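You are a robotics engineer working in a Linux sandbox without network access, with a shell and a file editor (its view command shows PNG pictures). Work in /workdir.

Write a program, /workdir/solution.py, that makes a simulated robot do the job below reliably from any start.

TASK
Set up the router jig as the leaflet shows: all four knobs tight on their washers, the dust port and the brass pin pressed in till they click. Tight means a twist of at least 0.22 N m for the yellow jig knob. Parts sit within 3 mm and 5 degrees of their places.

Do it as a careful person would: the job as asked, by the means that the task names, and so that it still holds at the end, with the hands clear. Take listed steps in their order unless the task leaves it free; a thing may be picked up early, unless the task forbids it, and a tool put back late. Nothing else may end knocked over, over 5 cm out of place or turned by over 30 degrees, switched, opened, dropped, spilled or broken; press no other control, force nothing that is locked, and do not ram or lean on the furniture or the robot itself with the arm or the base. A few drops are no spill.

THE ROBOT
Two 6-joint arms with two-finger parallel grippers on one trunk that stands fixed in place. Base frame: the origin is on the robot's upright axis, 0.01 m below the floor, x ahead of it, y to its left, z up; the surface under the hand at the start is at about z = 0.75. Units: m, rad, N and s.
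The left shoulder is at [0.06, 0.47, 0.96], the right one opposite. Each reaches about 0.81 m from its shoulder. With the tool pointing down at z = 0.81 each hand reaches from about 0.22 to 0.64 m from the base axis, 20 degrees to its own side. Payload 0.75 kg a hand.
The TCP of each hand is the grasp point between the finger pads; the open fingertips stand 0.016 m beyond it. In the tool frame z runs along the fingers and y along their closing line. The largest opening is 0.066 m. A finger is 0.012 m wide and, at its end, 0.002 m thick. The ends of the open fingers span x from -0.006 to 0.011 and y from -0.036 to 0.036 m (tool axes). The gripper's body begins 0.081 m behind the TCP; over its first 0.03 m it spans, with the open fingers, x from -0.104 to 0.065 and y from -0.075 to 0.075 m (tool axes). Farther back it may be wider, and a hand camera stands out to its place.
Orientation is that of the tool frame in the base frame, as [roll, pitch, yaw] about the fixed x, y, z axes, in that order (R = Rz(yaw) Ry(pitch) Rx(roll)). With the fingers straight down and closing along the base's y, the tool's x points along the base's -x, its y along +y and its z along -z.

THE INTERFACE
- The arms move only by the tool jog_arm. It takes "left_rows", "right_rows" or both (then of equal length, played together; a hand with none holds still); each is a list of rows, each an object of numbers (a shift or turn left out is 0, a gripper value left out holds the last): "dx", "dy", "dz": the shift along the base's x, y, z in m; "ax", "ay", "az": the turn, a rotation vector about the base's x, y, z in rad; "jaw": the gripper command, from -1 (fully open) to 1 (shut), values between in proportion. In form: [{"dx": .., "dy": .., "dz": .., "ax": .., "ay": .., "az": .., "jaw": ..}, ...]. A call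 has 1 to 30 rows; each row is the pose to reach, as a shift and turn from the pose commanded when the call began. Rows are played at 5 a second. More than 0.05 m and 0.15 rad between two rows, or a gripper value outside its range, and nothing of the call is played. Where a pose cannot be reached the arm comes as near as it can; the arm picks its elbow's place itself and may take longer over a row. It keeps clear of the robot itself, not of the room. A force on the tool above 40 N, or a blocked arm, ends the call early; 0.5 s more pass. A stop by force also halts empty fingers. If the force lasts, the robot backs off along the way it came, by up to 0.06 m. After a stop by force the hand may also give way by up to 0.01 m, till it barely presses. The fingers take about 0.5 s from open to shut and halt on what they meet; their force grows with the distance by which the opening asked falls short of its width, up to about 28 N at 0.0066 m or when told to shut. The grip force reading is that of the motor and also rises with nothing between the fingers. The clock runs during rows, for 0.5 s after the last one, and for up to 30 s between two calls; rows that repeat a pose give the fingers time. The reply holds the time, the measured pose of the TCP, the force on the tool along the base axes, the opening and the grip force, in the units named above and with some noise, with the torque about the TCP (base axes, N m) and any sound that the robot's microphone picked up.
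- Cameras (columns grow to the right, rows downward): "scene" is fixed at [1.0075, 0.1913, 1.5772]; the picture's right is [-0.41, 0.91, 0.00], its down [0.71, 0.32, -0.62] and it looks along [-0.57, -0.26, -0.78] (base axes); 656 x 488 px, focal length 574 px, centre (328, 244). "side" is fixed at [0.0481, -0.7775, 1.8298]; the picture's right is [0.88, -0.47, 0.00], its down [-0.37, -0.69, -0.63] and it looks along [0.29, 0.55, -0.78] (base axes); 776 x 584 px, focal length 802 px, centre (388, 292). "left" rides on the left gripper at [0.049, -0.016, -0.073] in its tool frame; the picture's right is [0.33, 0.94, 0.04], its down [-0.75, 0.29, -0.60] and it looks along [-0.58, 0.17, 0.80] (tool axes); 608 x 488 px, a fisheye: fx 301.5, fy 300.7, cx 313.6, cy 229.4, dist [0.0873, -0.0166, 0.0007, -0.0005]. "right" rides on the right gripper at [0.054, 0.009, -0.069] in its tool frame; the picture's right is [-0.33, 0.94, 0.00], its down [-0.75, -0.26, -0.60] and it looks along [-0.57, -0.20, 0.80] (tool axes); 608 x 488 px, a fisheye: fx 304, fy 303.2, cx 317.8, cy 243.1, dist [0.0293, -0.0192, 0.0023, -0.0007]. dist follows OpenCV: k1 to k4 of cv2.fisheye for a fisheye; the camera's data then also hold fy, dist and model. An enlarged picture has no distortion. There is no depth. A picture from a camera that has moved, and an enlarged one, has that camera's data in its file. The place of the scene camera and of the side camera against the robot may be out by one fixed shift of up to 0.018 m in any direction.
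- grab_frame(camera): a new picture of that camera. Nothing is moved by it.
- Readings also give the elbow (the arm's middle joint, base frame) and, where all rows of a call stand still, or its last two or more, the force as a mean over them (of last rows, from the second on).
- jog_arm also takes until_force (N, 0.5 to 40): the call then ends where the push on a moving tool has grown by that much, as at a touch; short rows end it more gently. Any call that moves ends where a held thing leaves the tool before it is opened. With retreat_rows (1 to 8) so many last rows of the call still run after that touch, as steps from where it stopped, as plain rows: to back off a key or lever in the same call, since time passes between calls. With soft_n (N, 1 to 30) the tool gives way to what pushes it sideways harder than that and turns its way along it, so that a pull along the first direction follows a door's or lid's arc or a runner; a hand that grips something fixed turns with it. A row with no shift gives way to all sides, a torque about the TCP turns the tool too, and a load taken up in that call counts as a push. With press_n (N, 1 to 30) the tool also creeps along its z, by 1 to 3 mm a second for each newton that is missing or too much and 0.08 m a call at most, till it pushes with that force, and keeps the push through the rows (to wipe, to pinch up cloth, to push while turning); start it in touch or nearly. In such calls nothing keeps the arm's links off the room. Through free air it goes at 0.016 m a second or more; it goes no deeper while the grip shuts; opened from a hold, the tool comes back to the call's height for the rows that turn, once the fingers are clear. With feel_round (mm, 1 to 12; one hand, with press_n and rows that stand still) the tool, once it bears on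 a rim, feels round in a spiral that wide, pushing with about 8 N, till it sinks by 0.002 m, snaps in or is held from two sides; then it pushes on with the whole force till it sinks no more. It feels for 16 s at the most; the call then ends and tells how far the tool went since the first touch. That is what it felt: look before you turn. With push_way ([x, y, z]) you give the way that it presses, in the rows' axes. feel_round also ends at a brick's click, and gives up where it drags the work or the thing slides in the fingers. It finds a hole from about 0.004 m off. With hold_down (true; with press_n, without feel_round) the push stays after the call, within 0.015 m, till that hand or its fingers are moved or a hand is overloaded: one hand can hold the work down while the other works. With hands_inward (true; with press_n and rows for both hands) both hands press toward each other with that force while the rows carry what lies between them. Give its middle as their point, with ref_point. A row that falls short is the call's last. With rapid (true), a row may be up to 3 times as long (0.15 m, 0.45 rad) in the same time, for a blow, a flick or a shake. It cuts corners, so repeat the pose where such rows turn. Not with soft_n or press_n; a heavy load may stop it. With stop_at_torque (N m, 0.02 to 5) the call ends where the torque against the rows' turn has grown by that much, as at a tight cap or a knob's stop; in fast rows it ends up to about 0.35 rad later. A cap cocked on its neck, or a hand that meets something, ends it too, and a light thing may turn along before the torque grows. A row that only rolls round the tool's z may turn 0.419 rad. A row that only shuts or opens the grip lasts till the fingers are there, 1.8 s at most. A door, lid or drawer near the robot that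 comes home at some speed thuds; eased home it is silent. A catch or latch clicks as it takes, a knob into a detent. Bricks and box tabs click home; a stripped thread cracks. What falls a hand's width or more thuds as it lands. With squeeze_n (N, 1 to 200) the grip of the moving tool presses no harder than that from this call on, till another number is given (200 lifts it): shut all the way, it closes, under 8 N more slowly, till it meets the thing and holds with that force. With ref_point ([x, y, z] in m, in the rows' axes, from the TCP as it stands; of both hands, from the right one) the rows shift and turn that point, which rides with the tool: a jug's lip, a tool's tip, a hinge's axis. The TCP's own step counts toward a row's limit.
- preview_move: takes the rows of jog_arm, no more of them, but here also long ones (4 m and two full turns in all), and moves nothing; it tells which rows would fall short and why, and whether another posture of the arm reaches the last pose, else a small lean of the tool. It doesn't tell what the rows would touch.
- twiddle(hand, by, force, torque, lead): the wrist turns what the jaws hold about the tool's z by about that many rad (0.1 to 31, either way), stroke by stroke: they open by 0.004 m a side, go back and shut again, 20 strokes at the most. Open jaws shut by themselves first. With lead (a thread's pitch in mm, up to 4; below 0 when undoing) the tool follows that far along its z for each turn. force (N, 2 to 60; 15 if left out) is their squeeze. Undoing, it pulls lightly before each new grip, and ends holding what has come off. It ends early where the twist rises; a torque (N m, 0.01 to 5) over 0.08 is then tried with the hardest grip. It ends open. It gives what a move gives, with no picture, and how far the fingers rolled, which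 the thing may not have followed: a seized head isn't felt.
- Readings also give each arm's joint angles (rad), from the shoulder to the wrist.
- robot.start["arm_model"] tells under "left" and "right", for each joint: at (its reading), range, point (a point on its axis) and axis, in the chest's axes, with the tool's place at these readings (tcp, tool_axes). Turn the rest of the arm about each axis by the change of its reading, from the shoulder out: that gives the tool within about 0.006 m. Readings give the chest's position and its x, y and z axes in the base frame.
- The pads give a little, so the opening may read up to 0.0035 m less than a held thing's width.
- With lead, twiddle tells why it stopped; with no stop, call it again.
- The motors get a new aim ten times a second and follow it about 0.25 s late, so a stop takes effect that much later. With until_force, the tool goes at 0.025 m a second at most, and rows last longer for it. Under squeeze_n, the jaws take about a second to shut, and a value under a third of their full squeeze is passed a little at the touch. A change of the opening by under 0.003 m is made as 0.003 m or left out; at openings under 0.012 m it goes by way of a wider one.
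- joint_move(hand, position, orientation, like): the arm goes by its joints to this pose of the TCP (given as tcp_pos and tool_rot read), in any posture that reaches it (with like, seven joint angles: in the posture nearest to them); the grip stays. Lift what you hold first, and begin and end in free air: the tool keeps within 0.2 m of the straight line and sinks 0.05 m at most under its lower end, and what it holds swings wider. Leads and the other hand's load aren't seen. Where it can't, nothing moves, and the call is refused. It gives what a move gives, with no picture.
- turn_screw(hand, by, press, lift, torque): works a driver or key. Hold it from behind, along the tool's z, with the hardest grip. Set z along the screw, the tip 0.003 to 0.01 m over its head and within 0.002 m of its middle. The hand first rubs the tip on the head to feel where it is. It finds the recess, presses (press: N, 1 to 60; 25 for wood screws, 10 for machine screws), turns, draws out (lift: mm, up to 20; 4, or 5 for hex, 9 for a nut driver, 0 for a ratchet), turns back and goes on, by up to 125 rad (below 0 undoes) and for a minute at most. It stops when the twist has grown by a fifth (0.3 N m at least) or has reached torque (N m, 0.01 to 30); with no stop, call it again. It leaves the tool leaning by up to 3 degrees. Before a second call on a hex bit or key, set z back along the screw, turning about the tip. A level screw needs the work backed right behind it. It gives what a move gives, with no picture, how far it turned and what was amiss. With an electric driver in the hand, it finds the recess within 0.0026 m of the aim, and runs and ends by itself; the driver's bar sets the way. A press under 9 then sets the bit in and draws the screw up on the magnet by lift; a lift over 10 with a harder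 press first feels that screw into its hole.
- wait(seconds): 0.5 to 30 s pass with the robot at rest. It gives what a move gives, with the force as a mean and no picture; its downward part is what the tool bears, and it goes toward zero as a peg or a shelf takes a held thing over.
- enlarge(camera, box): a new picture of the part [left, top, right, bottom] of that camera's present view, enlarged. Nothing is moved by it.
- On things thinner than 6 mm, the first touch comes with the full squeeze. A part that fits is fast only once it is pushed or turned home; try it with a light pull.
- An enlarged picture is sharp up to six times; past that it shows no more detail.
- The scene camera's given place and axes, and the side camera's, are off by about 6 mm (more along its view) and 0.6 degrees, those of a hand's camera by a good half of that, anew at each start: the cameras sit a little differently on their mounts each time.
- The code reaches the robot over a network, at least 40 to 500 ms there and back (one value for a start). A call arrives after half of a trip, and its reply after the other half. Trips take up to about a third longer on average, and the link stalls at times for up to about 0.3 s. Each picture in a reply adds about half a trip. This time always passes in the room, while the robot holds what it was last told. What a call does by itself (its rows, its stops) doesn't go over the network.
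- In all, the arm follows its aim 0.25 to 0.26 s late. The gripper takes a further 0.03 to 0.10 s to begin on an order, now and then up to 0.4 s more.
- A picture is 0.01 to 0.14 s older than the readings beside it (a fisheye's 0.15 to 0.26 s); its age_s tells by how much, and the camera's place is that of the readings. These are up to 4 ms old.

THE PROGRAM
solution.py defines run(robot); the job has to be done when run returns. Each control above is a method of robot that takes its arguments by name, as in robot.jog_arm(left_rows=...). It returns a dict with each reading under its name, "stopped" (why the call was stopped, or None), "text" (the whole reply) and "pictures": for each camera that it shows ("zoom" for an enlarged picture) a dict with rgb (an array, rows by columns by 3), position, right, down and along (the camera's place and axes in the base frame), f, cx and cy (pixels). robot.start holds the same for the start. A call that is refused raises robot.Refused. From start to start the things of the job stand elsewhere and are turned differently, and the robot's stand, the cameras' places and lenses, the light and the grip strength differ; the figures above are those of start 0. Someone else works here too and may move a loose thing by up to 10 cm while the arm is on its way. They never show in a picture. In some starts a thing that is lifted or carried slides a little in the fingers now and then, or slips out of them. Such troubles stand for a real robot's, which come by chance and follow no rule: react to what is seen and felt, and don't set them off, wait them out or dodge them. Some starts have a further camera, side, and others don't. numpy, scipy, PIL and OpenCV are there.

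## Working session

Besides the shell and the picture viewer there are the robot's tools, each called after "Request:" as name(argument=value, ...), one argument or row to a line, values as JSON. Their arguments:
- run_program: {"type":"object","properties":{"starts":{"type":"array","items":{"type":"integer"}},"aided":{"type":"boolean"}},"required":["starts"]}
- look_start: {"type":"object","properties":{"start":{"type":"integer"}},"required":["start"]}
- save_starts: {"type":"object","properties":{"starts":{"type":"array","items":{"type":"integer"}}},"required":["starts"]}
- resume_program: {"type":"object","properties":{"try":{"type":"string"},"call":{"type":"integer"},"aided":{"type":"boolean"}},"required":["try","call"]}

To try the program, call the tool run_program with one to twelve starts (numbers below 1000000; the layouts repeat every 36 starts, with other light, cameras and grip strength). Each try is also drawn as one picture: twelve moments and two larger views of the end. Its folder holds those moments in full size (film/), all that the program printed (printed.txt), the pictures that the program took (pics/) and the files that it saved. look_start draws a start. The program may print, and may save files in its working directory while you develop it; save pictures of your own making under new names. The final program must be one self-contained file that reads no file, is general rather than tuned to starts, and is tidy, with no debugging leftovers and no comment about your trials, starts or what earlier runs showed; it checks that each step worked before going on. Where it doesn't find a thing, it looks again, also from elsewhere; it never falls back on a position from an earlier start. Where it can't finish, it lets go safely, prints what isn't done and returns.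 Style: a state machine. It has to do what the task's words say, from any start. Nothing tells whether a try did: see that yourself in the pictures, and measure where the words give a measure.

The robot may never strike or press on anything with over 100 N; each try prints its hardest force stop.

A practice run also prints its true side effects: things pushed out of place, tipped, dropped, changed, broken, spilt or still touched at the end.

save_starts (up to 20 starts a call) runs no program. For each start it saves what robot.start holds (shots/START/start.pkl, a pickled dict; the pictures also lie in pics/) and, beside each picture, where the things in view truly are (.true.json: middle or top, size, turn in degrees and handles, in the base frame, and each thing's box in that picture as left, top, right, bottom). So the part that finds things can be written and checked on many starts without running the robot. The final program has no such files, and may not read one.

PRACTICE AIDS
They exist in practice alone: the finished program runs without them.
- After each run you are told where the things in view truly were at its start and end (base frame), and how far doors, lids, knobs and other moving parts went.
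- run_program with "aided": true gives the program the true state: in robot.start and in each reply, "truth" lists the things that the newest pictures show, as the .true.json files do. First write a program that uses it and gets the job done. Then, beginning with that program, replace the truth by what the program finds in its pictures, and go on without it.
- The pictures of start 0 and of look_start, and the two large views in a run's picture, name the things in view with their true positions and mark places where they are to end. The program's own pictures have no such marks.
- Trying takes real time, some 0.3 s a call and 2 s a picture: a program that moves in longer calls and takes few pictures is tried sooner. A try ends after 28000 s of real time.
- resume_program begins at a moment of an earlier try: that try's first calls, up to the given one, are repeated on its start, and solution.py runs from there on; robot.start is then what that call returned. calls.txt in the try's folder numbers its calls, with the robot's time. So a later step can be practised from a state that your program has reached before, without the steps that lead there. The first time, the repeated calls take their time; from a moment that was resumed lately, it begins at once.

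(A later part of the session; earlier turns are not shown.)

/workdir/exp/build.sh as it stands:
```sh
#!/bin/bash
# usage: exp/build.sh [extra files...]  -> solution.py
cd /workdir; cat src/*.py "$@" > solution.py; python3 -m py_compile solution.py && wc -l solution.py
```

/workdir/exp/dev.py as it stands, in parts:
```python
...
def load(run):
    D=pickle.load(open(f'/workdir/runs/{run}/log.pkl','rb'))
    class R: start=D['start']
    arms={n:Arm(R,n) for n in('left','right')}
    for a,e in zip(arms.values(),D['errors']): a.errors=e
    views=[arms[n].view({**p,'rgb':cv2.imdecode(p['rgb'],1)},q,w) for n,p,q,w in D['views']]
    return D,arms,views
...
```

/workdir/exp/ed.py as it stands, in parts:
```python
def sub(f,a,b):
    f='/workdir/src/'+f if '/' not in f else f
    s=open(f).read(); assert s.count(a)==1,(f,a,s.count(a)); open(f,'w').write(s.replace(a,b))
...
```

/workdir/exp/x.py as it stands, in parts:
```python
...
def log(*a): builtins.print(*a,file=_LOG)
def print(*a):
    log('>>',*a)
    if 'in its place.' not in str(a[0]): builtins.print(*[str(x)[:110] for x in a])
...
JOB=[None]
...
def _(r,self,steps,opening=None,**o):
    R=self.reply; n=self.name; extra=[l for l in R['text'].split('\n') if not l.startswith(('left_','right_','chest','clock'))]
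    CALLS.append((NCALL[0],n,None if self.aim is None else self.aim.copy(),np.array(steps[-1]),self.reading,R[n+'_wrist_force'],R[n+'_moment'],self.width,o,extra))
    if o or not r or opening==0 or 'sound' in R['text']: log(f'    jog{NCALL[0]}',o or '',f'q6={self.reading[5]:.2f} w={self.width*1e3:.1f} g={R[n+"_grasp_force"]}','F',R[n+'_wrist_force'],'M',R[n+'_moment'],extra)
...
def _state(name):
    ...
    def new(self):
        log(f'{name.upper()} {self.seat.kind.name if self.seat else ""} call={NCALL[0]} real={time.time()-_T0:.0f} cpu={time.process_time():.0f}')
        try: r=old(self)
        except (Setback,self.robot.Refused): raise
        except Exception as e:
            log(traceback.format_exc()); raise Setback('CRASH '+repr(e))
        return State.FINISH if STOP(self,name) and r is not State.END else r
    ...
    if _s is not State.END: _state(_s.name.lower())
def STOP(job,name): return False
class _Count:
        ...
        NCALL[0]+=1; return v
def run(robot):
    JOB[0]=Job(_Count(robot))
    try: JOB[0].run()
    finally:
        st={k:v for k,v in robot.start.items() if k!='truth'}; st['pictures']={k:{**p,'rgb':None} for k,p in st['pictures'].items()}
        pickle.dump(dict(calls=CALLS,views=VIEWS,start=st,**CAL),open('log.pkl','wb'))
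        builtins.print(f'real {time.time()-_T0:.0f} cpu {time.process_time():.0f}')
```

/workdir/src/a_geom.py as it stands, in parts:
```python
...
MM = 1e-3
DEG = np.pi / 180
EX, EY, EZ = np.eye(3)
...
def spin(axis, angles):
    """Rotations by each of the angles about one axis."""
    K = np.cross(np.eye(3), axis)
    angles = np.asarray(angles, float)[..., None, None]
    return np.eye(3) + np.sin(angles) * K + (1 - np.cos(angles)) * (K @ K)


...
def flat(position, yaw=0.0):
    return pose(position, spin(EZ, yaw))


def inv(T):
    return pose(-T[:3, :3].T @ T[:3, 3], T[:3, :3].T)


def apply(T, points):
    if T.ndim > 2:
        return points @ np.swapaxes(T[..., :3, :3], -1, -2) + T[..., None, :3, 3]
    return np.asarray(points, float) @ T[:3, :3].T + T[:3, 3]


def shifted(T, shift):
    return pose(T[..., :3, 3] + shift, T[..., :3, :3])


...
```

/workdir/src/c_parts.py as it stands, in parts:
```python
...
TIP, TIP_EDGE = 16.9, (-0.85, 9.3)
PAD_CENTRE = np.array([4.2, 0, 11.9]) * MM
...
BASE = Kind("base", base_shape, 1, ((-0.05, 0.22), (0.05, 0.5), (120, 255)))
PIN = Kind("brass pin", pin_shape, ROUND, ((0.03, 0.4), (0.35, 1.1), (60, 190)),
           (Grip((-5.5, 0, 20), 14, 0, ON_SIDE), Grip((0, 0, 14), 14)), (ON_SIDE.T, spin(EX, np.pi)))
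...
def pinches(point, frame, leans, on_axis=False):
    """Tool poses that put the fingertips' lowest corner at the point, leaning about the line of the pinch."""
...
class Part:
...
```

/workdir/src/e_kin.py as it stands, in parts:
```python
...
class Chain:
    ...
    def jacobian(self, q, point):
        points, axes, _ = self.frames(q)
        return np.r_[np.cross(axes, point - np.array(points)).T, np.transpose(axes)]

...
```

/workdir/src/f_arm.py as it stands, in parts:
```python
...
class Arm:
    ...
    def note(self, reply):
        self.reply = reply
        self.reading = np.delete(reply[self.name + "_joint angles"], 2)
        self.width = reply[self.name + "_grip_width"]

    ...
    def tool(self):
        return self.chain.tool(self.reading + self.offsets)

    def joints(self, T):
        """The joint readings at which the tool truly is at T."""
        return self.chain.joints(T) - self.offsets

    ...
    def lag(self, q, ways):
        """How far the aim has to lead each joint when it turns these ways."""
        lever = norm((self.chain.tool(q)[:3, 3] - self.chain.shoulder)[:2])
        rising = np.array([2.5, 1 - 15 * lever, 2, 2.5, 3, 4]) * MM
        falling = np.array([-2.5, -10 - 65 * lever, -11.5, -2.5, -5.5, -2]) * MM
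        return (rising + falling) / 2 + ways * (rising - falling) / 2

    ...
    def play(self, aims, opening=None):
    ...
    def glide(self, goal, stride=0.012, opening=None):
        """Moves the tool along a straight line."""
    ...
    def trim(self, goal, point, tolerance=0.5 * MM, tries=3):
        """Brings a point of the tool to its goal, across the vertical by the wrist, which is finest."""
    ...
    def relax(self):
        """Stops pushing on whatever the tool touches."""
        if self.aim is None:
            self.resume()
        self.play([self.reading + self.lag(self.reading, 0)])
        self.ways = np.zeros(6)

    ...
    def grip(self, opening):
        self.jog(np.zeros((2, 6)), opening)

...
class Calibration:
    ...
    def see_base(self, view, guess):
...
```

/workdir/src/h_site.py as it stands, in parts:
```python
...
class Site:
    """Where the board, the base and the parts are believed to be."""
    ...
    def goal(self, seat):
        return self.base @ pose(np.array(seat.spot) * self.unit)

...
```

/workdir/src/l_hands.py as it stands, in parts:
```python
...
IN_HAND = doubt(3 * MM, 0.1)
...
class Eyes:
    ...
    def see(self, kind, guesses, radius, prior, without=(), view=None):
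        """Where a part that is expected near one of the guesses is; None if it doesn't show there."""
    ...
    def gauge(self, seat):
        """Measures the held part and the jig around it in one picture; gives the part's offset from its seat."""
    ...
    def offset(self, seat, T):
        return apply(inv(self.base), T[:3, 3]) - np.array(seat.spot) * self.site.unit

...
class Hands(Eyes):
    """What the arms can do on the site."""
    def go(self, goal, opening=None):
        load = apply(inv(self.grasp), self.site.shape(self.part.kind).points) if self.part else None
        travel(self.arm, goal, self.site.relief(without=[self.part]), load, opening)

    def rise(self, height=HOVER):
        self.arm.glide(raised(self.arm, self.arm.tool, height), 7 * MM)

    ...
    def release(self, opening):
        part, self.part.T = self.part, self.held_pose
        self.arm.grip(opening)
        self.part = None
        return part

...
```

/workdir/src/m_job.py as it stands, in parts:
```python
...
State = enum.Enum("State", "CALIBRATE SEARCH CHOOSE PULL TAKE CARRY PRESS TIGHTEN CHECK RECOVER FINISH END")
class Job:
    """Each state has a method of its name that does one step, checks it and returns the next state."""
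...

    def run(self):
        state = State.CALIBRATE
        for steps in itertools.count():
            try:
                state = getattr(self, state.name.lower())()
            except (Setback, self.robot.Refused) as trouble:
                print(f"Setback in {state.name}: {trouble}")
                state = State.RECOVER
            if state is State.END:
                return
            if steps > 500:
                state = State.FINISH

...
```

View /workdir/tmp/a.png

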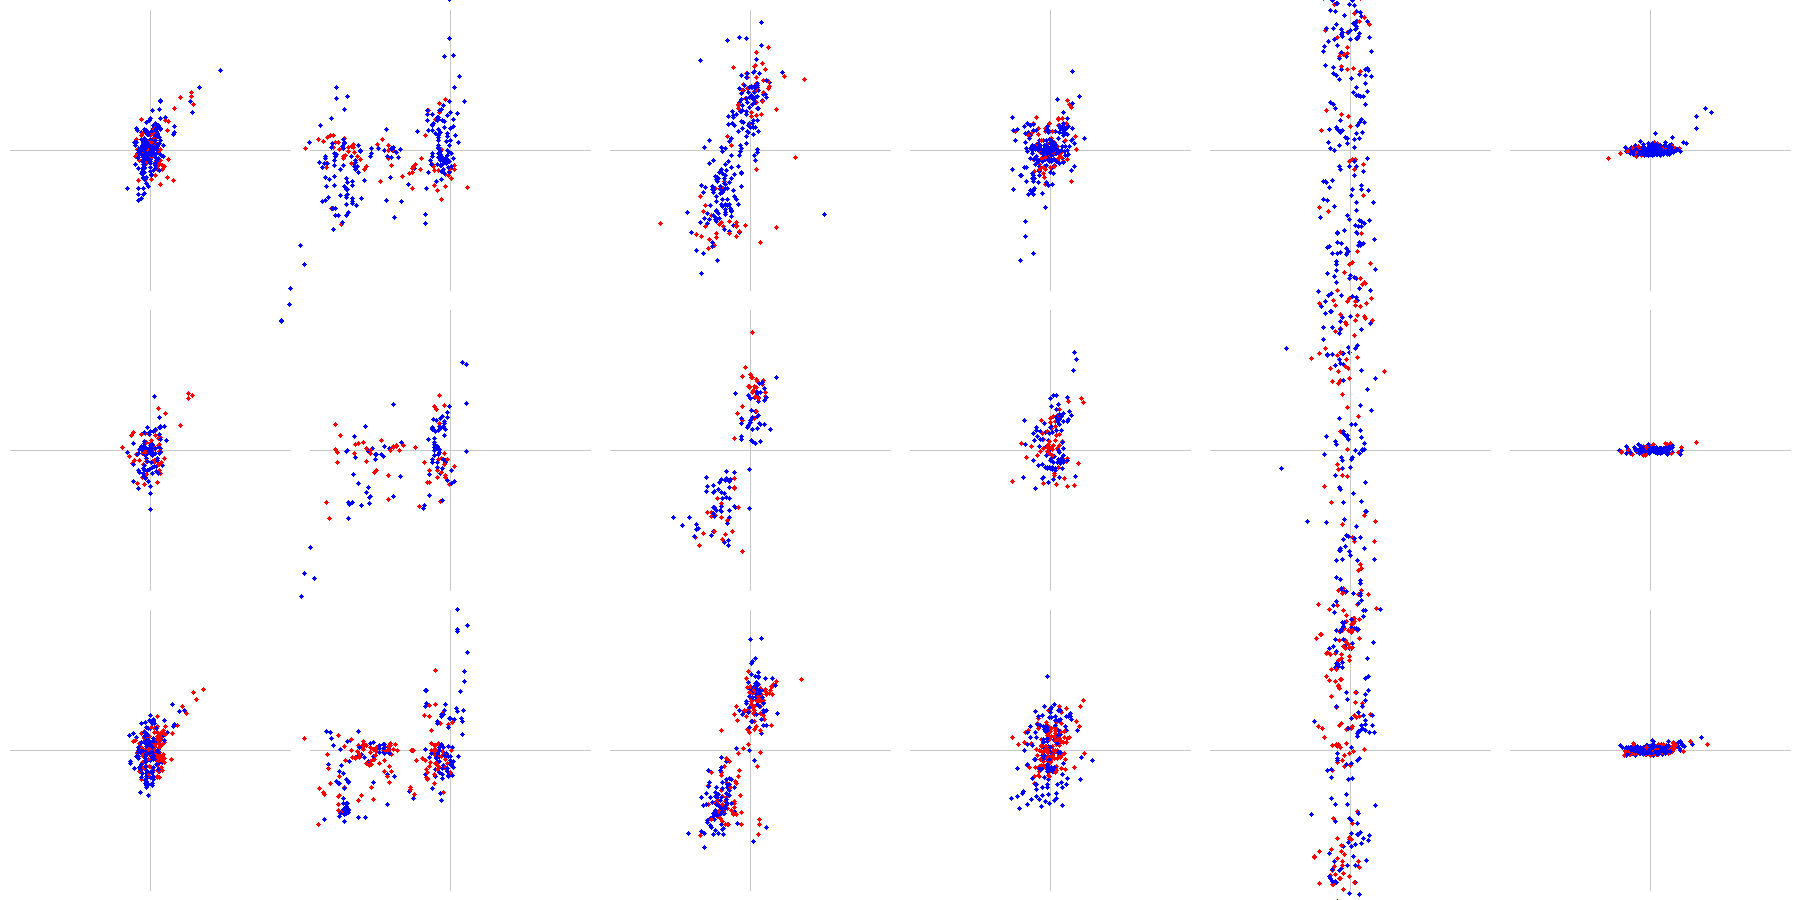

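```bash
cd /workdir && sed -n '1,3p;195,203p' runs/010_start9/calls.txt | cut -c1-200; ls runs/010_start9 | grep -v see | head; du -sh runs/*/ | tail -4; df -h /workdir | tail -1
python3 - <<'EOF'
exec(open('/workdir/exp/ed.py').read())
f='/workdir/exp/x.py'
s=open(f).read()
s=s.replace("""        try: r=old(self)
""","""        snapshot(self,name)
        try: r=old(self)
""")
s=s.replace("def STOP(job,name)","""class _P(pickle.Pickler):
    def persistent_id(s,o):
        if isinstance(o,Kind): return 'g:'+next(k for k,v in globals().items() if v is o)
        if isinstance(o,type) and globals().get(o.__name__) is o: return 'g:'+o.__name__
        if isinstance(o,_Count): return 'robot'
class _U(pickle.Unpickler):
    def persistent_load(s,p): return s.robot if p=='robot' else globals()[p[2:]]
import gzip
def snapshot(job,name):
    for a in job.arms: a.reply={k:v for k,v in a.reply.items() if k not in('pictures','truth')}; a.lens={**a.lens,'rgb':None}
    with gzip.open(f'state{NCALL[0]}.pkl','wb',1) as f: _P(f).dump((job,name,CAL,START[0]))
START=[None]; RESUME=None
def STOP(job,name)""")
s=s[:s.index('def run(robot):')]+'''def MAIN(job,name): job.run(State[name.upper()])
def run(robot):
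    if RESUME:
        u=_U(gzip.open(f'/workdir/runs/{RESUME[0]}/state{RESUME[1]}.pkl')); u.robot=_Count(robot); JOB[0],name,cal,START[0]=u.load(); CAL.update(cal); NCALL[0]=RESUME[1]
    else:
        st=START[0]={k:v for k,v in robot.start.items() if k!='truth'}; st['pictures']={k:{**p,'rgb':None} for k,p in st['pictures'].items()}
        JOB[0],name=Job(_Count(robot)),'calibrate'
    try: MAIN(JOB[0],name)
    finally:
        pickle.dump(dict(calls=CALLS,views=VIEWS,start=START[0],**CAL),open('log.pkl','wb'))
        builtins.print(f'real {time.time()-_T0:.0f} cpu {time.process_time():.0f}')
'''
s=s.replace("not l.startswith(('left_','right_','chest','clock'))","not l.startswith(('left_','right_','chest','clock','left joints','right joints','stops so far'))")
open(f,'w').write(s)
sub('/workdir/src/m_job.py',"""    def run(self):
        state = State.CALIBRATE
""","""    def run(self, state=State.CALIBRATE):
""")
EOF
cat exp/ed.py
cat > exp/e7.py <<'EOF'

def setup(robot,run,place):
    D=pickle.load(open(f'/workdir/runs/{run}/log.pkl','rb')); now=robot.start
    class R: start=D['start']
    job=JOB[0]=Job(R); job.robot=_Count(robot)
    for a,e in zip(job.arms,D['errors']): a.robot=job.robot; a.errors=e
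    r=job.robot.wait(seconds=0.5)
    for a in job.arms: a.note(r)
    job.site=Site(D['scale'],D['board'],flat([place[0]*MM,place[1]*MM,D['base'][2,3]],place[2]*DEG)); job.hands=Hands(job.arms,job.site)
    return job
def run(robot):
    log(list(robot.start.keys()))
    job=setup(robot,'010_start9',(452.6,42.3,-106.2)); h=job.hands; arm=h.arm=job.arms[0]; seat=job.site.seats[0]
    h.part=Part(PIN,shifted(job.site.goal(seat),EZ*7.4*MM)); h.grasp=inv(h.part.T)@arm.tool; job.site.loose.append(h.part)
    h.see_base(); h.gauge(seat)
    arm.relax(); K=np.array([120,265,227,40,37,25.]); out=[]
    def wrench(): return np.r_[arm.reply['left_wrist_force'],arm.reply['left_moment']]
    strain=np.zeros(6)
    for force in (4,4,8,8,8,12,12,12,16,16,16,20,20,20,24,24,24,28,28,28,31,31):
        q=arm.reading; J=arm.chain.jacobian(q+arm.offsets,apply(arm.tool,PAD_CENTRE))[:3]
        strain=strain+0.6*J.T@(wrench()[:3]-EZ*force)/K
        arm.play([q+arm.lag(q,0)+strain]*4)
        out.append((arm.aim-arm.reading,arm.reading,wrench()))
        log(force,'F',wrench()[:3],wrench()[3:].tolist(),'dq',(arm.aim-arm.reading)*1e3,'q',(arm.reading-out[0][1])*1e3,'tau',-arm.chain.jacobian(arm.reading,arm.chain.tool(arm.reading)[:3,3]).T@wrench()*10)
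        if 'click' in arm.reply['text']: log(arm.reply['text']); h.gauge(seat); break
        if len(out)%3==2: h.gauge(seat)
    pickle.dump(out,open('out.pkl','wb'))
    arm.relax(); h.gauge(seat); arm.grip(0.03); h.part=None; h.rise()
EOF
exp/build.sh exp/x.py exp/e7.py
```

```text
1 0.9 s joint_move
2 6.0 s jog_arm
3 6.8 s joint_move
195 407.1 s jog_arm
196 408.6 s jog_arm
197 408.7 s enlarge
198 410.1 s jog_arm
199 410.3 s enlarge
200 413.5 s jog_arm
201 413.6 s enlarge
202 416.8 s jog_arm
203 417.0 s enlarge
calls.txt
film
film.png
log.pkl
log.txt
pics
printed.txt
solution.py
1.4M	runs/009_start9/
100M	runs/010_start11/
114M	runs/010_start3/
57M	runs/010_start9/
/dev/vda        252G  2.1G   80G   3% /
def sub(f,a,b):
    f='/workdir/src/'+f if '/' not in f else f
    s=open(f).read(); assert s.count(a)==1,(f,a,s.count(a)); open(f,'w').write(s.replace(a,b))
def cut(f,a,b,new):
    "replace from the start of a up to the start of b"
    f='/workdir/src/'+f if '/' not in f else f
    s=open(f).read(); assert s.count(a)==1,(f,a,s.count(a)); i=s.index(a); j=s.index(b,i+1) if b else len(s); open(f,'w').write(s[:i]+new+s[j:])
2310 solution.py
```

Request:
resume_program(
  try="010_start9",
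  call=199,
  aided=true,
)

```text
start 9: the program crashed; ended at 446 s after 32 calls; force stops 0; side effects: rjig pin is still touched; picture: runs/011_start9/film.png
truly, at the start (base frame, m): router jig base middle [0.47, 0.045, 0.789], turned -102.0 degrees; beech jig fence middle [0.286, -0.087, 0.766], turned 90.0 degrees; red feather comb middle [0.538, 0.417, 0.755], turned 122.0 degrees; red feather comb middle [0.553, 0.309, 0.755], turned -123.0 degrees; thick nylon washer middle [0.491, -0.359, 0.751], turned 130.0 degrees; thick nylon washer middle [0.307, -0.374, 0.751], turned -39.0 degrees; thick nylon washer middle [0.578, -0.055, 0.751], turned -124.0 degrees; thick nylon washer middle [0.331, -0.108, 0.751], turned -10.0 degrees; yellow jig knob middle [0.55, -0.334, 0.758], turned 131.0 degrees; yellow jig knob middle [0.607, -0.159, 0.748], turned -50.0 degrees; yellow jig knob middle [0.299, -0.279, 0.758], turned 76.0 degrees; yellow jig knob middle [0.578, -0.276, 0.758], turned -174.0 degrees; dust port middle [0.312, 0.213, 0.761], turned 177.0 degrees; brass starting pin middle [0.36, 0.253, 0.753], turned 10.0 degrees; router jig parts board middle [0.428, 0.024, 0.747], turned -90.0 degrees
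truly, at the end (base frame, m): router jig base middle [0.454, 0.04, 0.789], turned -107.0 degrees; beech jig fence middle [0.286, -0.087, 0.766], turned 90.0 degrees; red feather comb middle [0.538, 0.417, 0.755], turned 122.0 degrees; red feather comb middle [0.553, 0.309, 0.755], turned -123.0 degrees; thick nylon washer middle [0.491, -0.359, 0.751], turned 130.0 degrees; thick nylon washer middle [0.307, -0.374, 0.751], turned -39.0 degrees; thick nylon washer middle [0.578, -0.055, 0.751], turned -124.0 degrees; thick nylon washer middle [0.331, -0.108, 0.751], turned -10.0 degrees; yellow jig knob middle [0.55, -0.334, 0.758], turned 131.0 degrees; yellow jig knob middle [0.607, -0.159, 0.748], turned -50.0 degrees; yellow jig knob middle [0.299, -0.279, 0.758], turned 76.0 degrees; yellow jig knob middle [0.578, -0.276, 0.758], turned -174.0 degrees; dust port middle [0.313, 0.219, 0.76], turned 97.0 degrees; brass starting pin middle [0.494, 0.162, 0.785], turned 75.0 degrees; router jig parts board middle [0.428, 0.024, 0.747], turned -90.0 degrees; blue work t-shirt middle [0.759, 0.327, 0.78], its own corners (two of the hem, then the upper outer ends) [[0.665, 0.319, 0.74], [0.769, 0.345, 0.738], [0.679, 0.198, 0.748], [0.69, 0.386, 0.738]], the middle of its top edge [0.869, 0.295, 0.741], 12% lying open
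Traceback (most recent call last):
  File "solution.py", line 2308, in run
    if len(out)%3==2: h.gauge(seat)
                      ~~~~~~~^^^^^^
  File "solution.py", line 1700, in gauge
    self.see_held(view)
    ~~~~~~~~~~~~~^^^^^^
  File "solution.py", line 1665, in see_held
    raise Setback(f"the {kind.name} doesn't show in the fingers")
<run_path>.Setback: the brass pin doesn't show in the fingers
```

```bash
cd /workdir && cut -c1-250 runs/011_start9/log.txt
```

```text
['stopped', 'text', 'clock', 'left_tcp_pos', 'left_tool_rot', 'left_wrist_force', 'left_moment', 'left_grip_width', 'left_grasp_force', 'left_joint angles', 'left_elbow', 'right_tcp_pos', 'right_tool_rot', 'right_wrist_force', 'right_moment', 'right_
   #1 jig sup=0.94 n=312 d=[-0.1 -0.6  0.2] [1. 1. 3.]
   #2 brass pin sup=0.95 n=59 d=[-0.2 -1.4  0.4] [ -5.   1. -39.]
    offset [0.8 0.5 7.5] tilt 5 F [-2.7, -0.4, -2.3]
4 F [ 3.4 -1.8  0.7] [-0.2, 0.2, -0.12] dq [ -0.9 -20.4  -2.3  -5.9  -9.5   1.9] q [0. 0. 0. 0. 0. 0.] tau [ 1.1  8.  13.2 -6.1  0.8 -0.9]
4 F [-4.6 -0.1  3.8] [-0.27, 0.12, -0.13] dq [ -2.2 -18.   -3.5  -1.3 -15.   -7.4] q [ 2.  0.  0. -3. -7.  8.] tau [-15.5  12.2  -5.   -1.1 -14.   -0.2]
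   #3 brass pin sup=0.93 n=52 d=[-0.   0.3  0.2] [-10.  -4.  60.]
    offset [0.5 0.4 6.7] tilt 8 F [-4.6, -0.1, 3.8]
8 F [ 5.5 -0.6  6. ] [-0.22, 0.13, -0.05] dq [  6.1 -11.6   3.4 -12.5 -10.3   3. ] q [  3.   0.   0.  -8. -12.   6.] tau [ 13.3  38.3  33.4 -12.9   1.2  -0.8]
8 F [-0.6  0.8  8.9] [-0.24, 0.39, -0.17] dq [ -4.   -9.3  -0.2  -3.4 -22.1  -6.5] q [  7.  -2.   0. -17. -23.  13.] tau [  0.   40.9  17.6  -9.2 -12.4  -2.1]
8 F [-3.1 -0.2 10.3] [-0.24, 0.39, -0.19] dq [ -3.8 -10.1  -0.1  -5.8 -24.1  -6.4] q [ 10.  -4.   0. -24. -30.  20.] tau [-12.   44.9  14.4  -9.1 -18.4  -1.9]
   #4 brass pin sup=0.82 n=43 d=[-0.1 -0.8 -0.4] [12. 12.  2.]
    offset [1.5 0.8 4.7] tilt 30 F [-3.1, -0.2, 10.3]
12 F [ 0.6  0.2 10.1] [-0.2, 0.31, -0.14] dq [ -1.7  -4.    3.8  -8.3 -14.4  -5.1] q [ 16.  -9.   0. -35. -40.  26.] tau [  1.3  49.9  26.2 -11.6 -10.6  -1.6]
12 F [ 0.6 -0.5 10.4] [-0.29, 0.38, -0.13] dq [ -0.   -3.1   2.6 -11.9 -18.   -4.2] q [ 19. -13.   2. -45. -51.  31.] tau [ -1.7  51.5  27.5 -13.2 -11.8  -2.2]
12 F [ 1.3 -0.2 12.4] [-0.27, 0.42, -0.15] dq [ -0.9  -0.5   2.1 -18.  -20.3  -2.2] q [ 23. -18.   5. -50. -63.  34.] tau [  1.5  62.2  34.6 -15.2 -12.   -2.3]
   #5 brass pin sup=0.81 n=46 d=[-0.  -0.2 -0. ] [-2. -2. -5.]
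    offset [1.8 0.8 4.3] tilt 65 F [1.3, -0.2, 12.4]
16 F [-2.9  1.  14.8] [-0.27, 0.57, -0.18] dq [ -5.4   5.2   2.4 -13.8 -21.5  -8.4] q [ 30. -25.   9. -63. -82.  43.] tau [ -6.2  66.5  25.  -13.3 -20.5  -3.2]
16 F [-0.8  0.3 15.2] [-0.37, 0.42, -0.09] dq [ -3.1   7.7   7.2 -16.4 -18.7 -10.1] q [ 37. -32.  12. -80. -98.  54.] tau [ -2.   73.8  35.8 -16.6 -16.2  -2.7]
16 F [ 2.7 -1.  13.9] [-0.41, 0.4, -0.07] dq [ -0.6   7.   11.5 -19.9 -21.6 -11. ] q [  42.  -37.   12.  -96. -110.   66.] tau [  3.1  73.5  45.8 -19.1  -9.6  -2.7]
   #6 brass pin sup=0.82 n=44 d=[-0.3 -0.1  0.3] [-39.   9.  -7.]
    offset [1.7 0.7 4.3] tilt 80 F [2.7, -1.0, 13.9]
20 F [-0.5 -1.6 17.5] [-0.39, 0.5, -0.1] dq [ -6.5  14.9   9.2 -23.7 -28.2 -13.2] q [  51.  -44.   16. -113. -129.   80.] tau [ -9.5  86.8  45.4 -20.4 -17.8  -3.1]
20 F [-3.8  0.7 19.3] [-0.46, 0.48, -0.06] dq [ -1.3  21.8  10.  -19.6 -21.2 -16.2] q [  59.  -55.   21. -136. -154.   97.] tau [ -9.   90.7  37.9 -18.4 -21.8  -3.3]
20 F [ 0.9  0.  18.9] [-0.47, 0.45, 0.01] dq [  2.   20.   15.1 -22.1 -19.  -16.8] q [  68.  -62.   25. -162. -171.  115.] tau [  2.8  96.2  53.6 -21.4 -12.   -3.5]
   #7 brass pin sup=0.82 n=41 d=[-0.1 -0.3  0.7] [-42.  -4.  32.]
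    offset [ 0.8 -0.1  4.6] tilt 118 F [0.9, 0.0, 18.9]
24 F [ 2.1 -0.5 22.3] [-0.45, 0.43, -0.07] dq [  0.6  26.7  17.1 -30.3 -20.  -13.8] q [  77.  -70.   30. -186. -194.  130.] tau [  3.5 116.1  68.5 -24.  -10.7  -2.8]
24 F [-1.7  2.2 24.5] [-0.42, 0.6, -0.08] dq [ -2.5  26.9  21.3 -20.2 -31.2 -20. ] q [  87.  -77.   30. -220. -213.  151.] tau [  3.6 119.   57.6 -21.2 -16.1  -3.7]
24 F [-1.1 -0.3 23.5] [-0.43, 0.59, -0.01] dq [ -5.7  29.2  18.3 -24.  -19.  -19.8] q [  98.  -86.   35. -254. -241.  172.] tau [ -4.7 116.7  61.  -22.6 -14.   -4.1]
   #8 brass pin sup=0.81 n=27 d=[ 0.3 -2.3 -2.8] [-61.  15. -21.]
    offset [1.2 0.1 0.8] tilt 152 F [-1.1, -0.3, 23.5]
28 F [-0.5 -0.4 27.7] [-0.38, 0.63, -0.01] dq [ -4.3  30.8  27.6 -24.7 -26.2 -21.7] q [ 110.  -91.   35. -293. -260.  195.] tau [ -3.4 139.1  75.3 -25.1 -12.   -4.2]
28 F [ 1.3 -1.2 24.3] [-0.36, 0.55, -0.02] dq [ -2.7  31.3  21.1 -25.7 -10.2 -19.6] q [ 122.  -96.   42. -331. -293.  216.] tau [ -1.5 125.5  73.7 -22.2  -5.8  -3.5]
28 F [ 6.  -5.5 22.5] [-0.21, 0.58, -0.05] dq [ -6.1  34.   22.3 -32.3  -8.  -15.7] q [ 138. -100.   49. -364. -332.  233.] tau [ -6.1 125.7  90.8 -23.3   3.1  -3.2]
   #9 brass pin sup=0.77 n=9 d=[-0.8 -3.8  1.1] [-191.   48.  -28.]
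```

```bash
cd /workdir && cat start0/pics/000_scene.json | head -c 600; echo; python3 - <<'EOF'
import json
for t in json.load(open('/workdir/shots/9/pics/000_scene.true.json')):
    if any(k in t['name'] for k in('pin','port','base','leaflet','guide')): print(t)
EOF
ls shots/9/pics runs/011_start9/film
```

```text
{"position": [1.0075, 0.1913, 1.5772], "right": [-0.4108, 0.9117, 0.0], "down": [0.7133, 0.3214, -0.6227], "along": [-0.5678, -0.2558, -0.7824], "f": 573.7, "cx": 328.0, "cy": 244.0, "age_s": 0.099}
runs/011_start9/film:
00_0s.png
01_29s.png
02_51s.png
03_73s.png
04_103s.png
05_128s.png
06_166s.png
07_199s.png
08_251s.png
09_319s.png
10_377s.png
11_446s.png

shots/9/pics:
000_left.json
000_left.png
000_left.true.json
000_right.json
000_right.png
000_right.true.json
000_scene.json
000_scene.png
000_scene.true.json
000_side.json
000_side.png
000_side.true.jsonTraceback (most recent call last):
  File "<stdin>", line 3, in <module>
  File "<stdin>", line 3, in <genexpr>
TypeError: string indices must be integers, not 'str'
```

View /workdir/runs/011_start9/film.png

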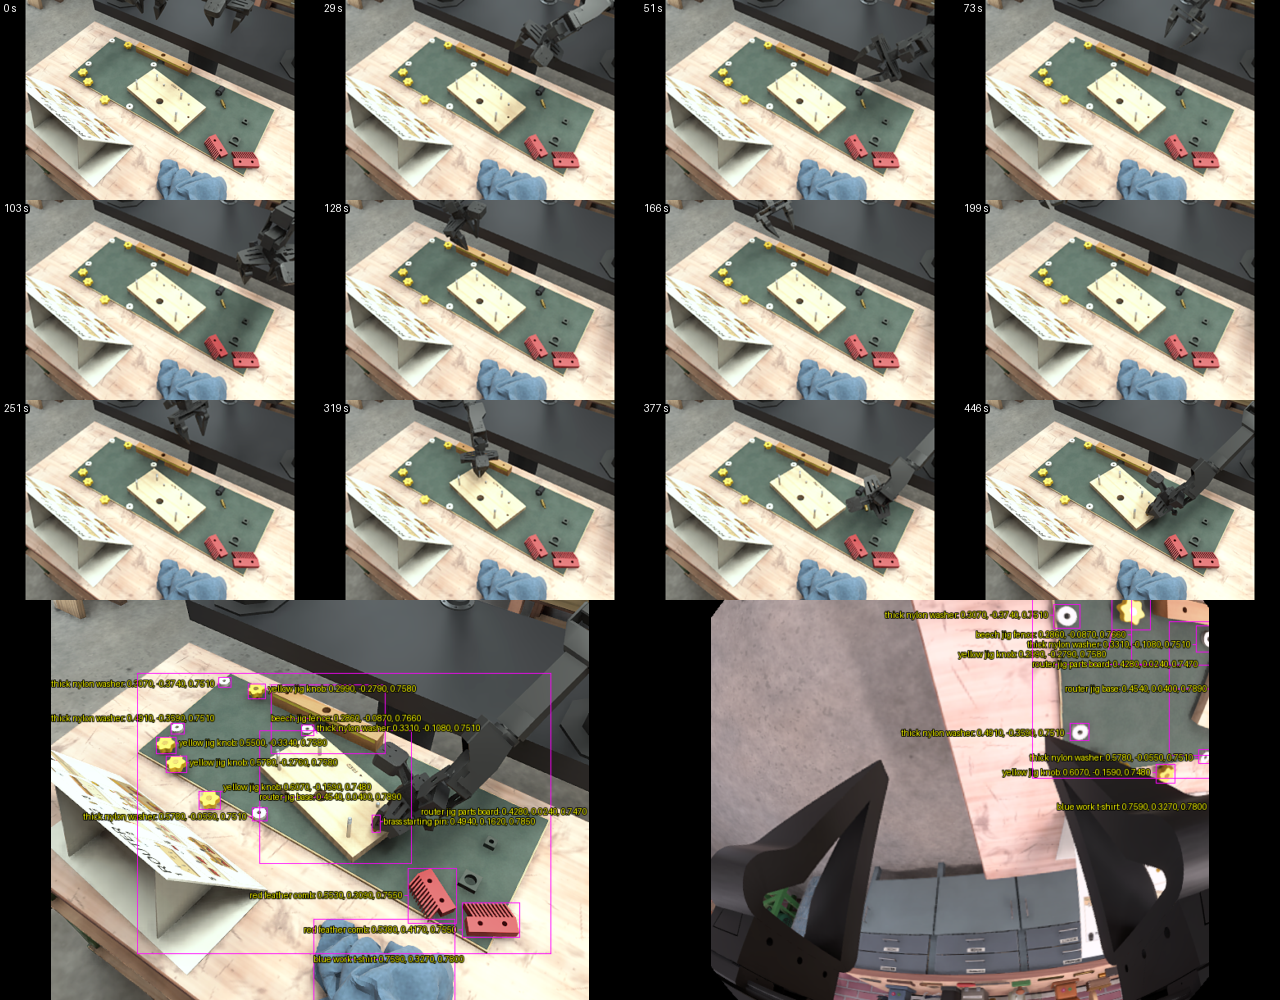

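```bash
cd /workdir && python3 - <<'EOF'
s=open('/workdir/exp/e7.py').read()
s=s[:s.index("    arm.relax(); K=")]+'''    K=np.array([120,207,230,70,65,20.])
    def wrench(): return np.r_[arm.reply['left_wrist_force'],arm.reply['left_moment']]
    def push(line,point,force):
        T=shifted(line,EZ*(apply(arm.tool,point)-apply(line,point))[2]); q=arm.joints(T)
        J=arm.chain.jacobian(q+arm.offsets,apply(T,point))[:3]
        arm.play([q+arm.lag(q,0)-J.T@EZ*force/K]*4)
        log(force,'F',wrench()[:3],wrench()[3:].tolist(),'dq',(arm.aim-arm.reading)*1e3,'tip',(apply(arm.tool,point)-apply(line,point))*1e3,CALLS[-1][-1])
    arm.relax(); line=arm.tool
    for force in (4,8,8): push(line,PAD_CENTRE,force)
    h.gauge(seat); arm.relax(); h.release(0.026); h.rise(); P=job.site.loose[0]
    T=h.see(PIN,[P.T],6*MM,IN_HAND,[P,BASE]); h.offset(seat,T)
    top=apply(T,EZ*32.3*job.site.unit)
    tools=np.concatenate([pinches(top,spin(EZ,a*DEG),[0.]) for a in range(0,180,15)]); q=arm.joints(tools); goal=tools[np.abs(q-arm.reading).max(1).argmin()]
    h.go(shifted(goal,EZ*0.02),0.02); h.see_base(); T=h.see(PIN,[T],6*MM,IN_HAND,[P,BASE]); h.offset(seat,T)
    goal=shifted(goal,apply(T,EZ*32.3*job.site.unit)-top); tip=np.array([4.2,0,TIP])*MM
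    arm.grip(0); arm.glide(shifted(goal,EZ*4*MM),4*MM); arm.trim(shifted(goal,EZ*4*MM),tip,.6*MM,8)
    arm.glide(shifted(goal,-EZ*MM),2*MM)
    for force in (4,8,12,16,20,23,26,29,32,35):
        push(goal,tip,force)
        t=[t for t in robot.grab_frame(camera='scene')['truth'] if 'pin' in t['name']]; log('   truth',t and {k:t[0][k] for k in t[0] if k!='name'})
        if 'click' in arm.reply['text']: break
    arm.relax(); h.rise(); arm.grip(0.03); h.see_base(); T=h.see(PIN,[T],8*MM,IN_HAND,[P,BASE]); h.offset(seat,T)
'''
open('/workdir/exp/e7.py','w').write(s)
EOF
exp/build.sh exp/x.py exp/e7.py
```

```text
2319 solution.py
```

Request:
resume_program(
  try="010_start9",
  call=199,
  aided=true,
)

```text
start 9: the program ran to its end; ended at 465 s after 53 calls; force stops 0; side effects: none; picture: runs/012_start9/film.png
truly, at the start (base frame, m): router jig base middle [0.47, 0.045, 0.789], turned -102.0 degrees; beech jig fence middle [0.286, -0.087, 0.766], turned 90.0 degrees; red feather comb middle [0.538, 0.417, 0.755], turned 122.0 degrees; red feather comb middle [0.553, 0.309, 0.755], turned -123.0 degrees; thick nylon washer middle [0.491, -0.359, 0.751], turned 130.0 degrees; thick nylon washer middle [0.307, -0.374, 0.751], turned -39.0 degrees; thick nylon washer middle [0.578, -0.055, 0.751], turned -124.0 degrees; thick nylon washer middle [0.331, -0.108, 0.751], turned -10.0 degrees; yellow jig knob middle [0.55, -0.334, 0.758], turned 131.0 degrees; yellow jig knob middle [0.607, -0.159, 0.748], turned -50.0 degrees; yellow jig knob middle [0.299, -0.279, 0.758], turned 76.0 degrees; yellow jig knob middle [0.578, -0.276, 0.758], turned -174.0 degrees; dust port middle [0.312, 0.213, 0.761], turned 177.0 degrees; brass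 starting pin middle [0.36, 0.253, 0.753], turned 10.0 degrees; router jig parts board middle [0.428, 0.024, 0.747], turned -90.0 degrees
truly, at the end (base frame, m): router jig base middle [0.453, 0.04, 0.789], turned -106.0 degrees; beech jig fence middle [0.286, -0.087, 0.766], turned 90.0 degrees; red feather comb middle [0.538, 0.417, 0.755], turned 122.0 degrees; red feather comb middle [0.553, 0.309, 0.755], turned -123.0 degrees; thick nylon washer middle [0.491, -0.359, 0.751], turned 130.0 degrees; thick nylon washer middle [0.307, -0.374, 0.751], turned -39.0 degrees; thick nylon washer middle [0.578, -0.055, 0.751], turned -124.0 degrees; thick nylon washer middle [0.331, -0.108, 0.751], turned -10.0 degrees; yellow jig knob middle [0.55, -0.334, 0.758], turned 131.0 degrees; yellow jig knob middle [0.607, -0.159, 0.748], turned -50.0 degrees; yellow jig knob middle [0.299, -0.279, 0.758], turned 76.0 degrees; yellow jig knob middle [0.578, -0.276, 0.758], turned -174.0 degrees; dust port middle [0.312, 0.213, 0.761], turned 177.0 degrees; brass starting pin middle [0.496, 0.164, 0.781], turned 76.0 degrees; router jig parts board middle [0.428, 0.024, 0.747], turned -90.0 degrees; blue work t-shirt middle [0.759, 0.327, 0.78], its own corners (two of the hem, then the upper outer ends) [[0.665, 0.319, 0.74], [0.769, 0.345, 0.738], [0.679, 0.198, 0.748], [0.69, 0.386, 0.738]], the middle of its top edge [0.869, 0.295, 0.741], 12% lying open
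```

```bash
cd /workdir && tail -n +2 runs/012_start9/log.txt | cut -c1-200
```

```text
   #1 jig sup=0.94 n=311 d=[-0.1 -0.6  0.2] [1. 1. 3.]
   #2 brass pin sup=0.94 n=57 d=[-0.  -2.2  0.1] [-0.  1. 47.]
    offset [1.4 0.8 7.3] tilt 2 F [-1.8, -0.1, -2.1]
4 F [ 4.7 -1.3  1.7] [-0.22, 0.1, -0.1] dq [  0.  -15.9  -0.2  -6.3  -7.1   1. ] tip [0. 0. 0.] []
8 F [ 2.8 -2.7  5.5] [-0.34, 0.1, -0.07] dq [-2.  -6.1  4.3 -9.6 -8.9 -3. ] tip [-0.2 -0.3 -0.7] []
8 F [ 2.8 -3.1  4.2] [-0.35, 0.05, -0.04] dq [-4.  -4.4  4.  -6.6 -8.4 -4.7] tip [-0.8 -0.9 -1. ] []
   #3 brass pin sup=0.92 n=54 d=[-0.   0.4  0.2] [-13.  -4. -33.]
    offset [1.1 0.6 6.4] tilt 7 F [2.8, -3.1, 4.2]
   #4 brass pin sup=0.72 n=224 d=[ 0.6 -0.7  0.6] [-90. -15. -53.]
    offset [1.6 1.3 7. ] tilt 97 F [5.7, -1.9, -5.4]
   #5 jig sup=0.82 n=310 d=[ 1.1  1.1 -0.8] [0. 0. 1.]
   #6 brass pin sup=0.74 n=177 d=[ 0.1  2.9 -1.1] [112.  27.  -1.]
    offset [ 0.1 -0.   6.7] tilt 20 F [2.3, -1.6, 3.5]
    jog18  q6=-2.51 w=0.0 g=25.3 F [4.3, -1.4, 3.4] M [0.03, 0.23, -0.02] []
    trim [ 1.6 -0.2  0.6] [ 4. -6. -2.] call 27
4 F [0.4 0.3 1.5] [-0.08, -0.2, 0.01] dq [ -1.4 -18.6   6.    3.5  -2.3  -0.7] tip [ 0.9 -0.7  0.3] []
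   truth {'centre': [0.496, 0.163, 0.788], 'size': [0.014, 0.014, 0.042], 'yaw': 76.0, 'tilt': 2, 'foot_top_z': [0.766, 0.809]}
8 F [10.3 -6.7  9.1] [0.09, 0.09, 0.01] dq [-1.4 -8.4  8.   3.6  2.9 -0.7] tip [ 1.  -0.8 -0.6] []
   truth {'centre': [0.496, 0.163, 0.787], 'size': [0.014, 0.014, 0.042], 'yaw': 76.0, 'tilt': 1, 'foot_top_z': [0.765, 0.808]}
12 F [ 6.3 -4.2 10.7] [-0.05, -0.14, 0.01] dq [-0.4  3.1 11.5  3.7  3.2  1.3] tip [ 1.1 -0.2 -1.1] []
   truth {'centre': [0.496, 0.163, 0.786], 'size': [0.014, 0.014, 0.042], 'yaw': 76.0, 'tilt': 0, 'foot_top_z': [0.765, 0.807]}
16 F [ 7.8 -4.7 15.6] [0.08, -0.12, -0.01] dq [ 5.6 16.2  7.8  2.8  6.2  3.3] tip [ 1.4  3.2 -2.6] []
   truth {'centre': [0.496, 0.164, 0.785], 'size': [0.014, 0.014, 0.042], 'yaw': 76.0, 'tilt': 3, 'foot_top_z': [0.764, 0.807]}
20 F [ 4.7 -2.6 17.7] [-0.07, -0.15, -0.01] dq [ 5.6 28.6 13.9  4.   3.1  3.3] tip [ 1.5  3.4 -2.6] []
   truth {'centre': [0.496, 0.164, 0.785], 'size': [0.014, 0.014, 0.042], 'yaw': 76.0, 'tilt': 3, 'foot_top_z': [0.764, 0.807]}
23 F [ 6.3 -3.3 18. ] [0.03, -0.2, -0.03] dq [ 3.6 33.3 16.5  3.1  4.2  1.3] tip [ 0.3  2.7 -4.4] ['heard: snap']
   truth {'centre': [0.495, 0.164, 0.782], 'size': [0.014, 0.014, 0.042], 'yaw': 76.0, 'tilt': 4, 'foot_top_z': [0.76, 0.804]}
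26 F [ 6.2 -3.1 21.4] [0.08, -0.08, -0.04] dq [ 3.6 43.8 19.6  3.2  2.1  1.3] tip [ 0.1  2.9 -5. ] []
   truth {'centre': [0.495, 0.164, 0.782], 'size': [0.014, 0.014, 0.042], 'yaw': 76.0, 'tilt': 4, 'foot_top_z': [0.76, 0.804]}
29 F [12.  -5.7 28.3] [0.08, -0.06, 0.05] dq [ 3.6 52.3 21.6  4.3  8.1 -2.7] tip [ 0.9  2.5 -5.5] []
   truth {'centre': [0.496, 0.164, 0.782], 'size': [0.014, 0.014, 0.042], 'yaw': 76.0, 'tilt': 3, 'foot_top_z': [0.76, 0.803]}
32 F [ 6.7 -4.6 34.6] [0.0, -0.22, 0.01] dq [ 3.6 60.8 25.7  4.4 11.   1.3] tip [ 1.6  2.  -5.5] []
   truth {'centre': [0.496, 0.164, 0.782], 'size': [0.014, 0.014, 0.042], 'yaw': 76.0, 'tilt': 2, 'foot_top_z': [0.76, 0.803]}
35 F [13.1 -9.6 33.8] [0.11, -0.17, 0.0] dq [ 1.6 68.4 29.3  3.5 12.2  1.3] tip [ 1.1  0.9 -5.5] []
   truth {'centre': [0.496, 0.164, 0.781], 'size': [0.014, 0.014, 0.042], 'yaw': 76.0, 'tilt': 1, 'foot_top_z': [0.76, 0.803]}
   #7 jig sup=0.85 n=316 d=[-0.5 -0.1  0.2] [ 0. -0. -1.]
   #8 brass pin sup=0.78 n=168 d=[-0.2  0.2 -5.2] [-27. -23.  30.]
    offset [-0.3 -0.   0.5] tilt 16 F [2.7, -2.6, -3.4]
```

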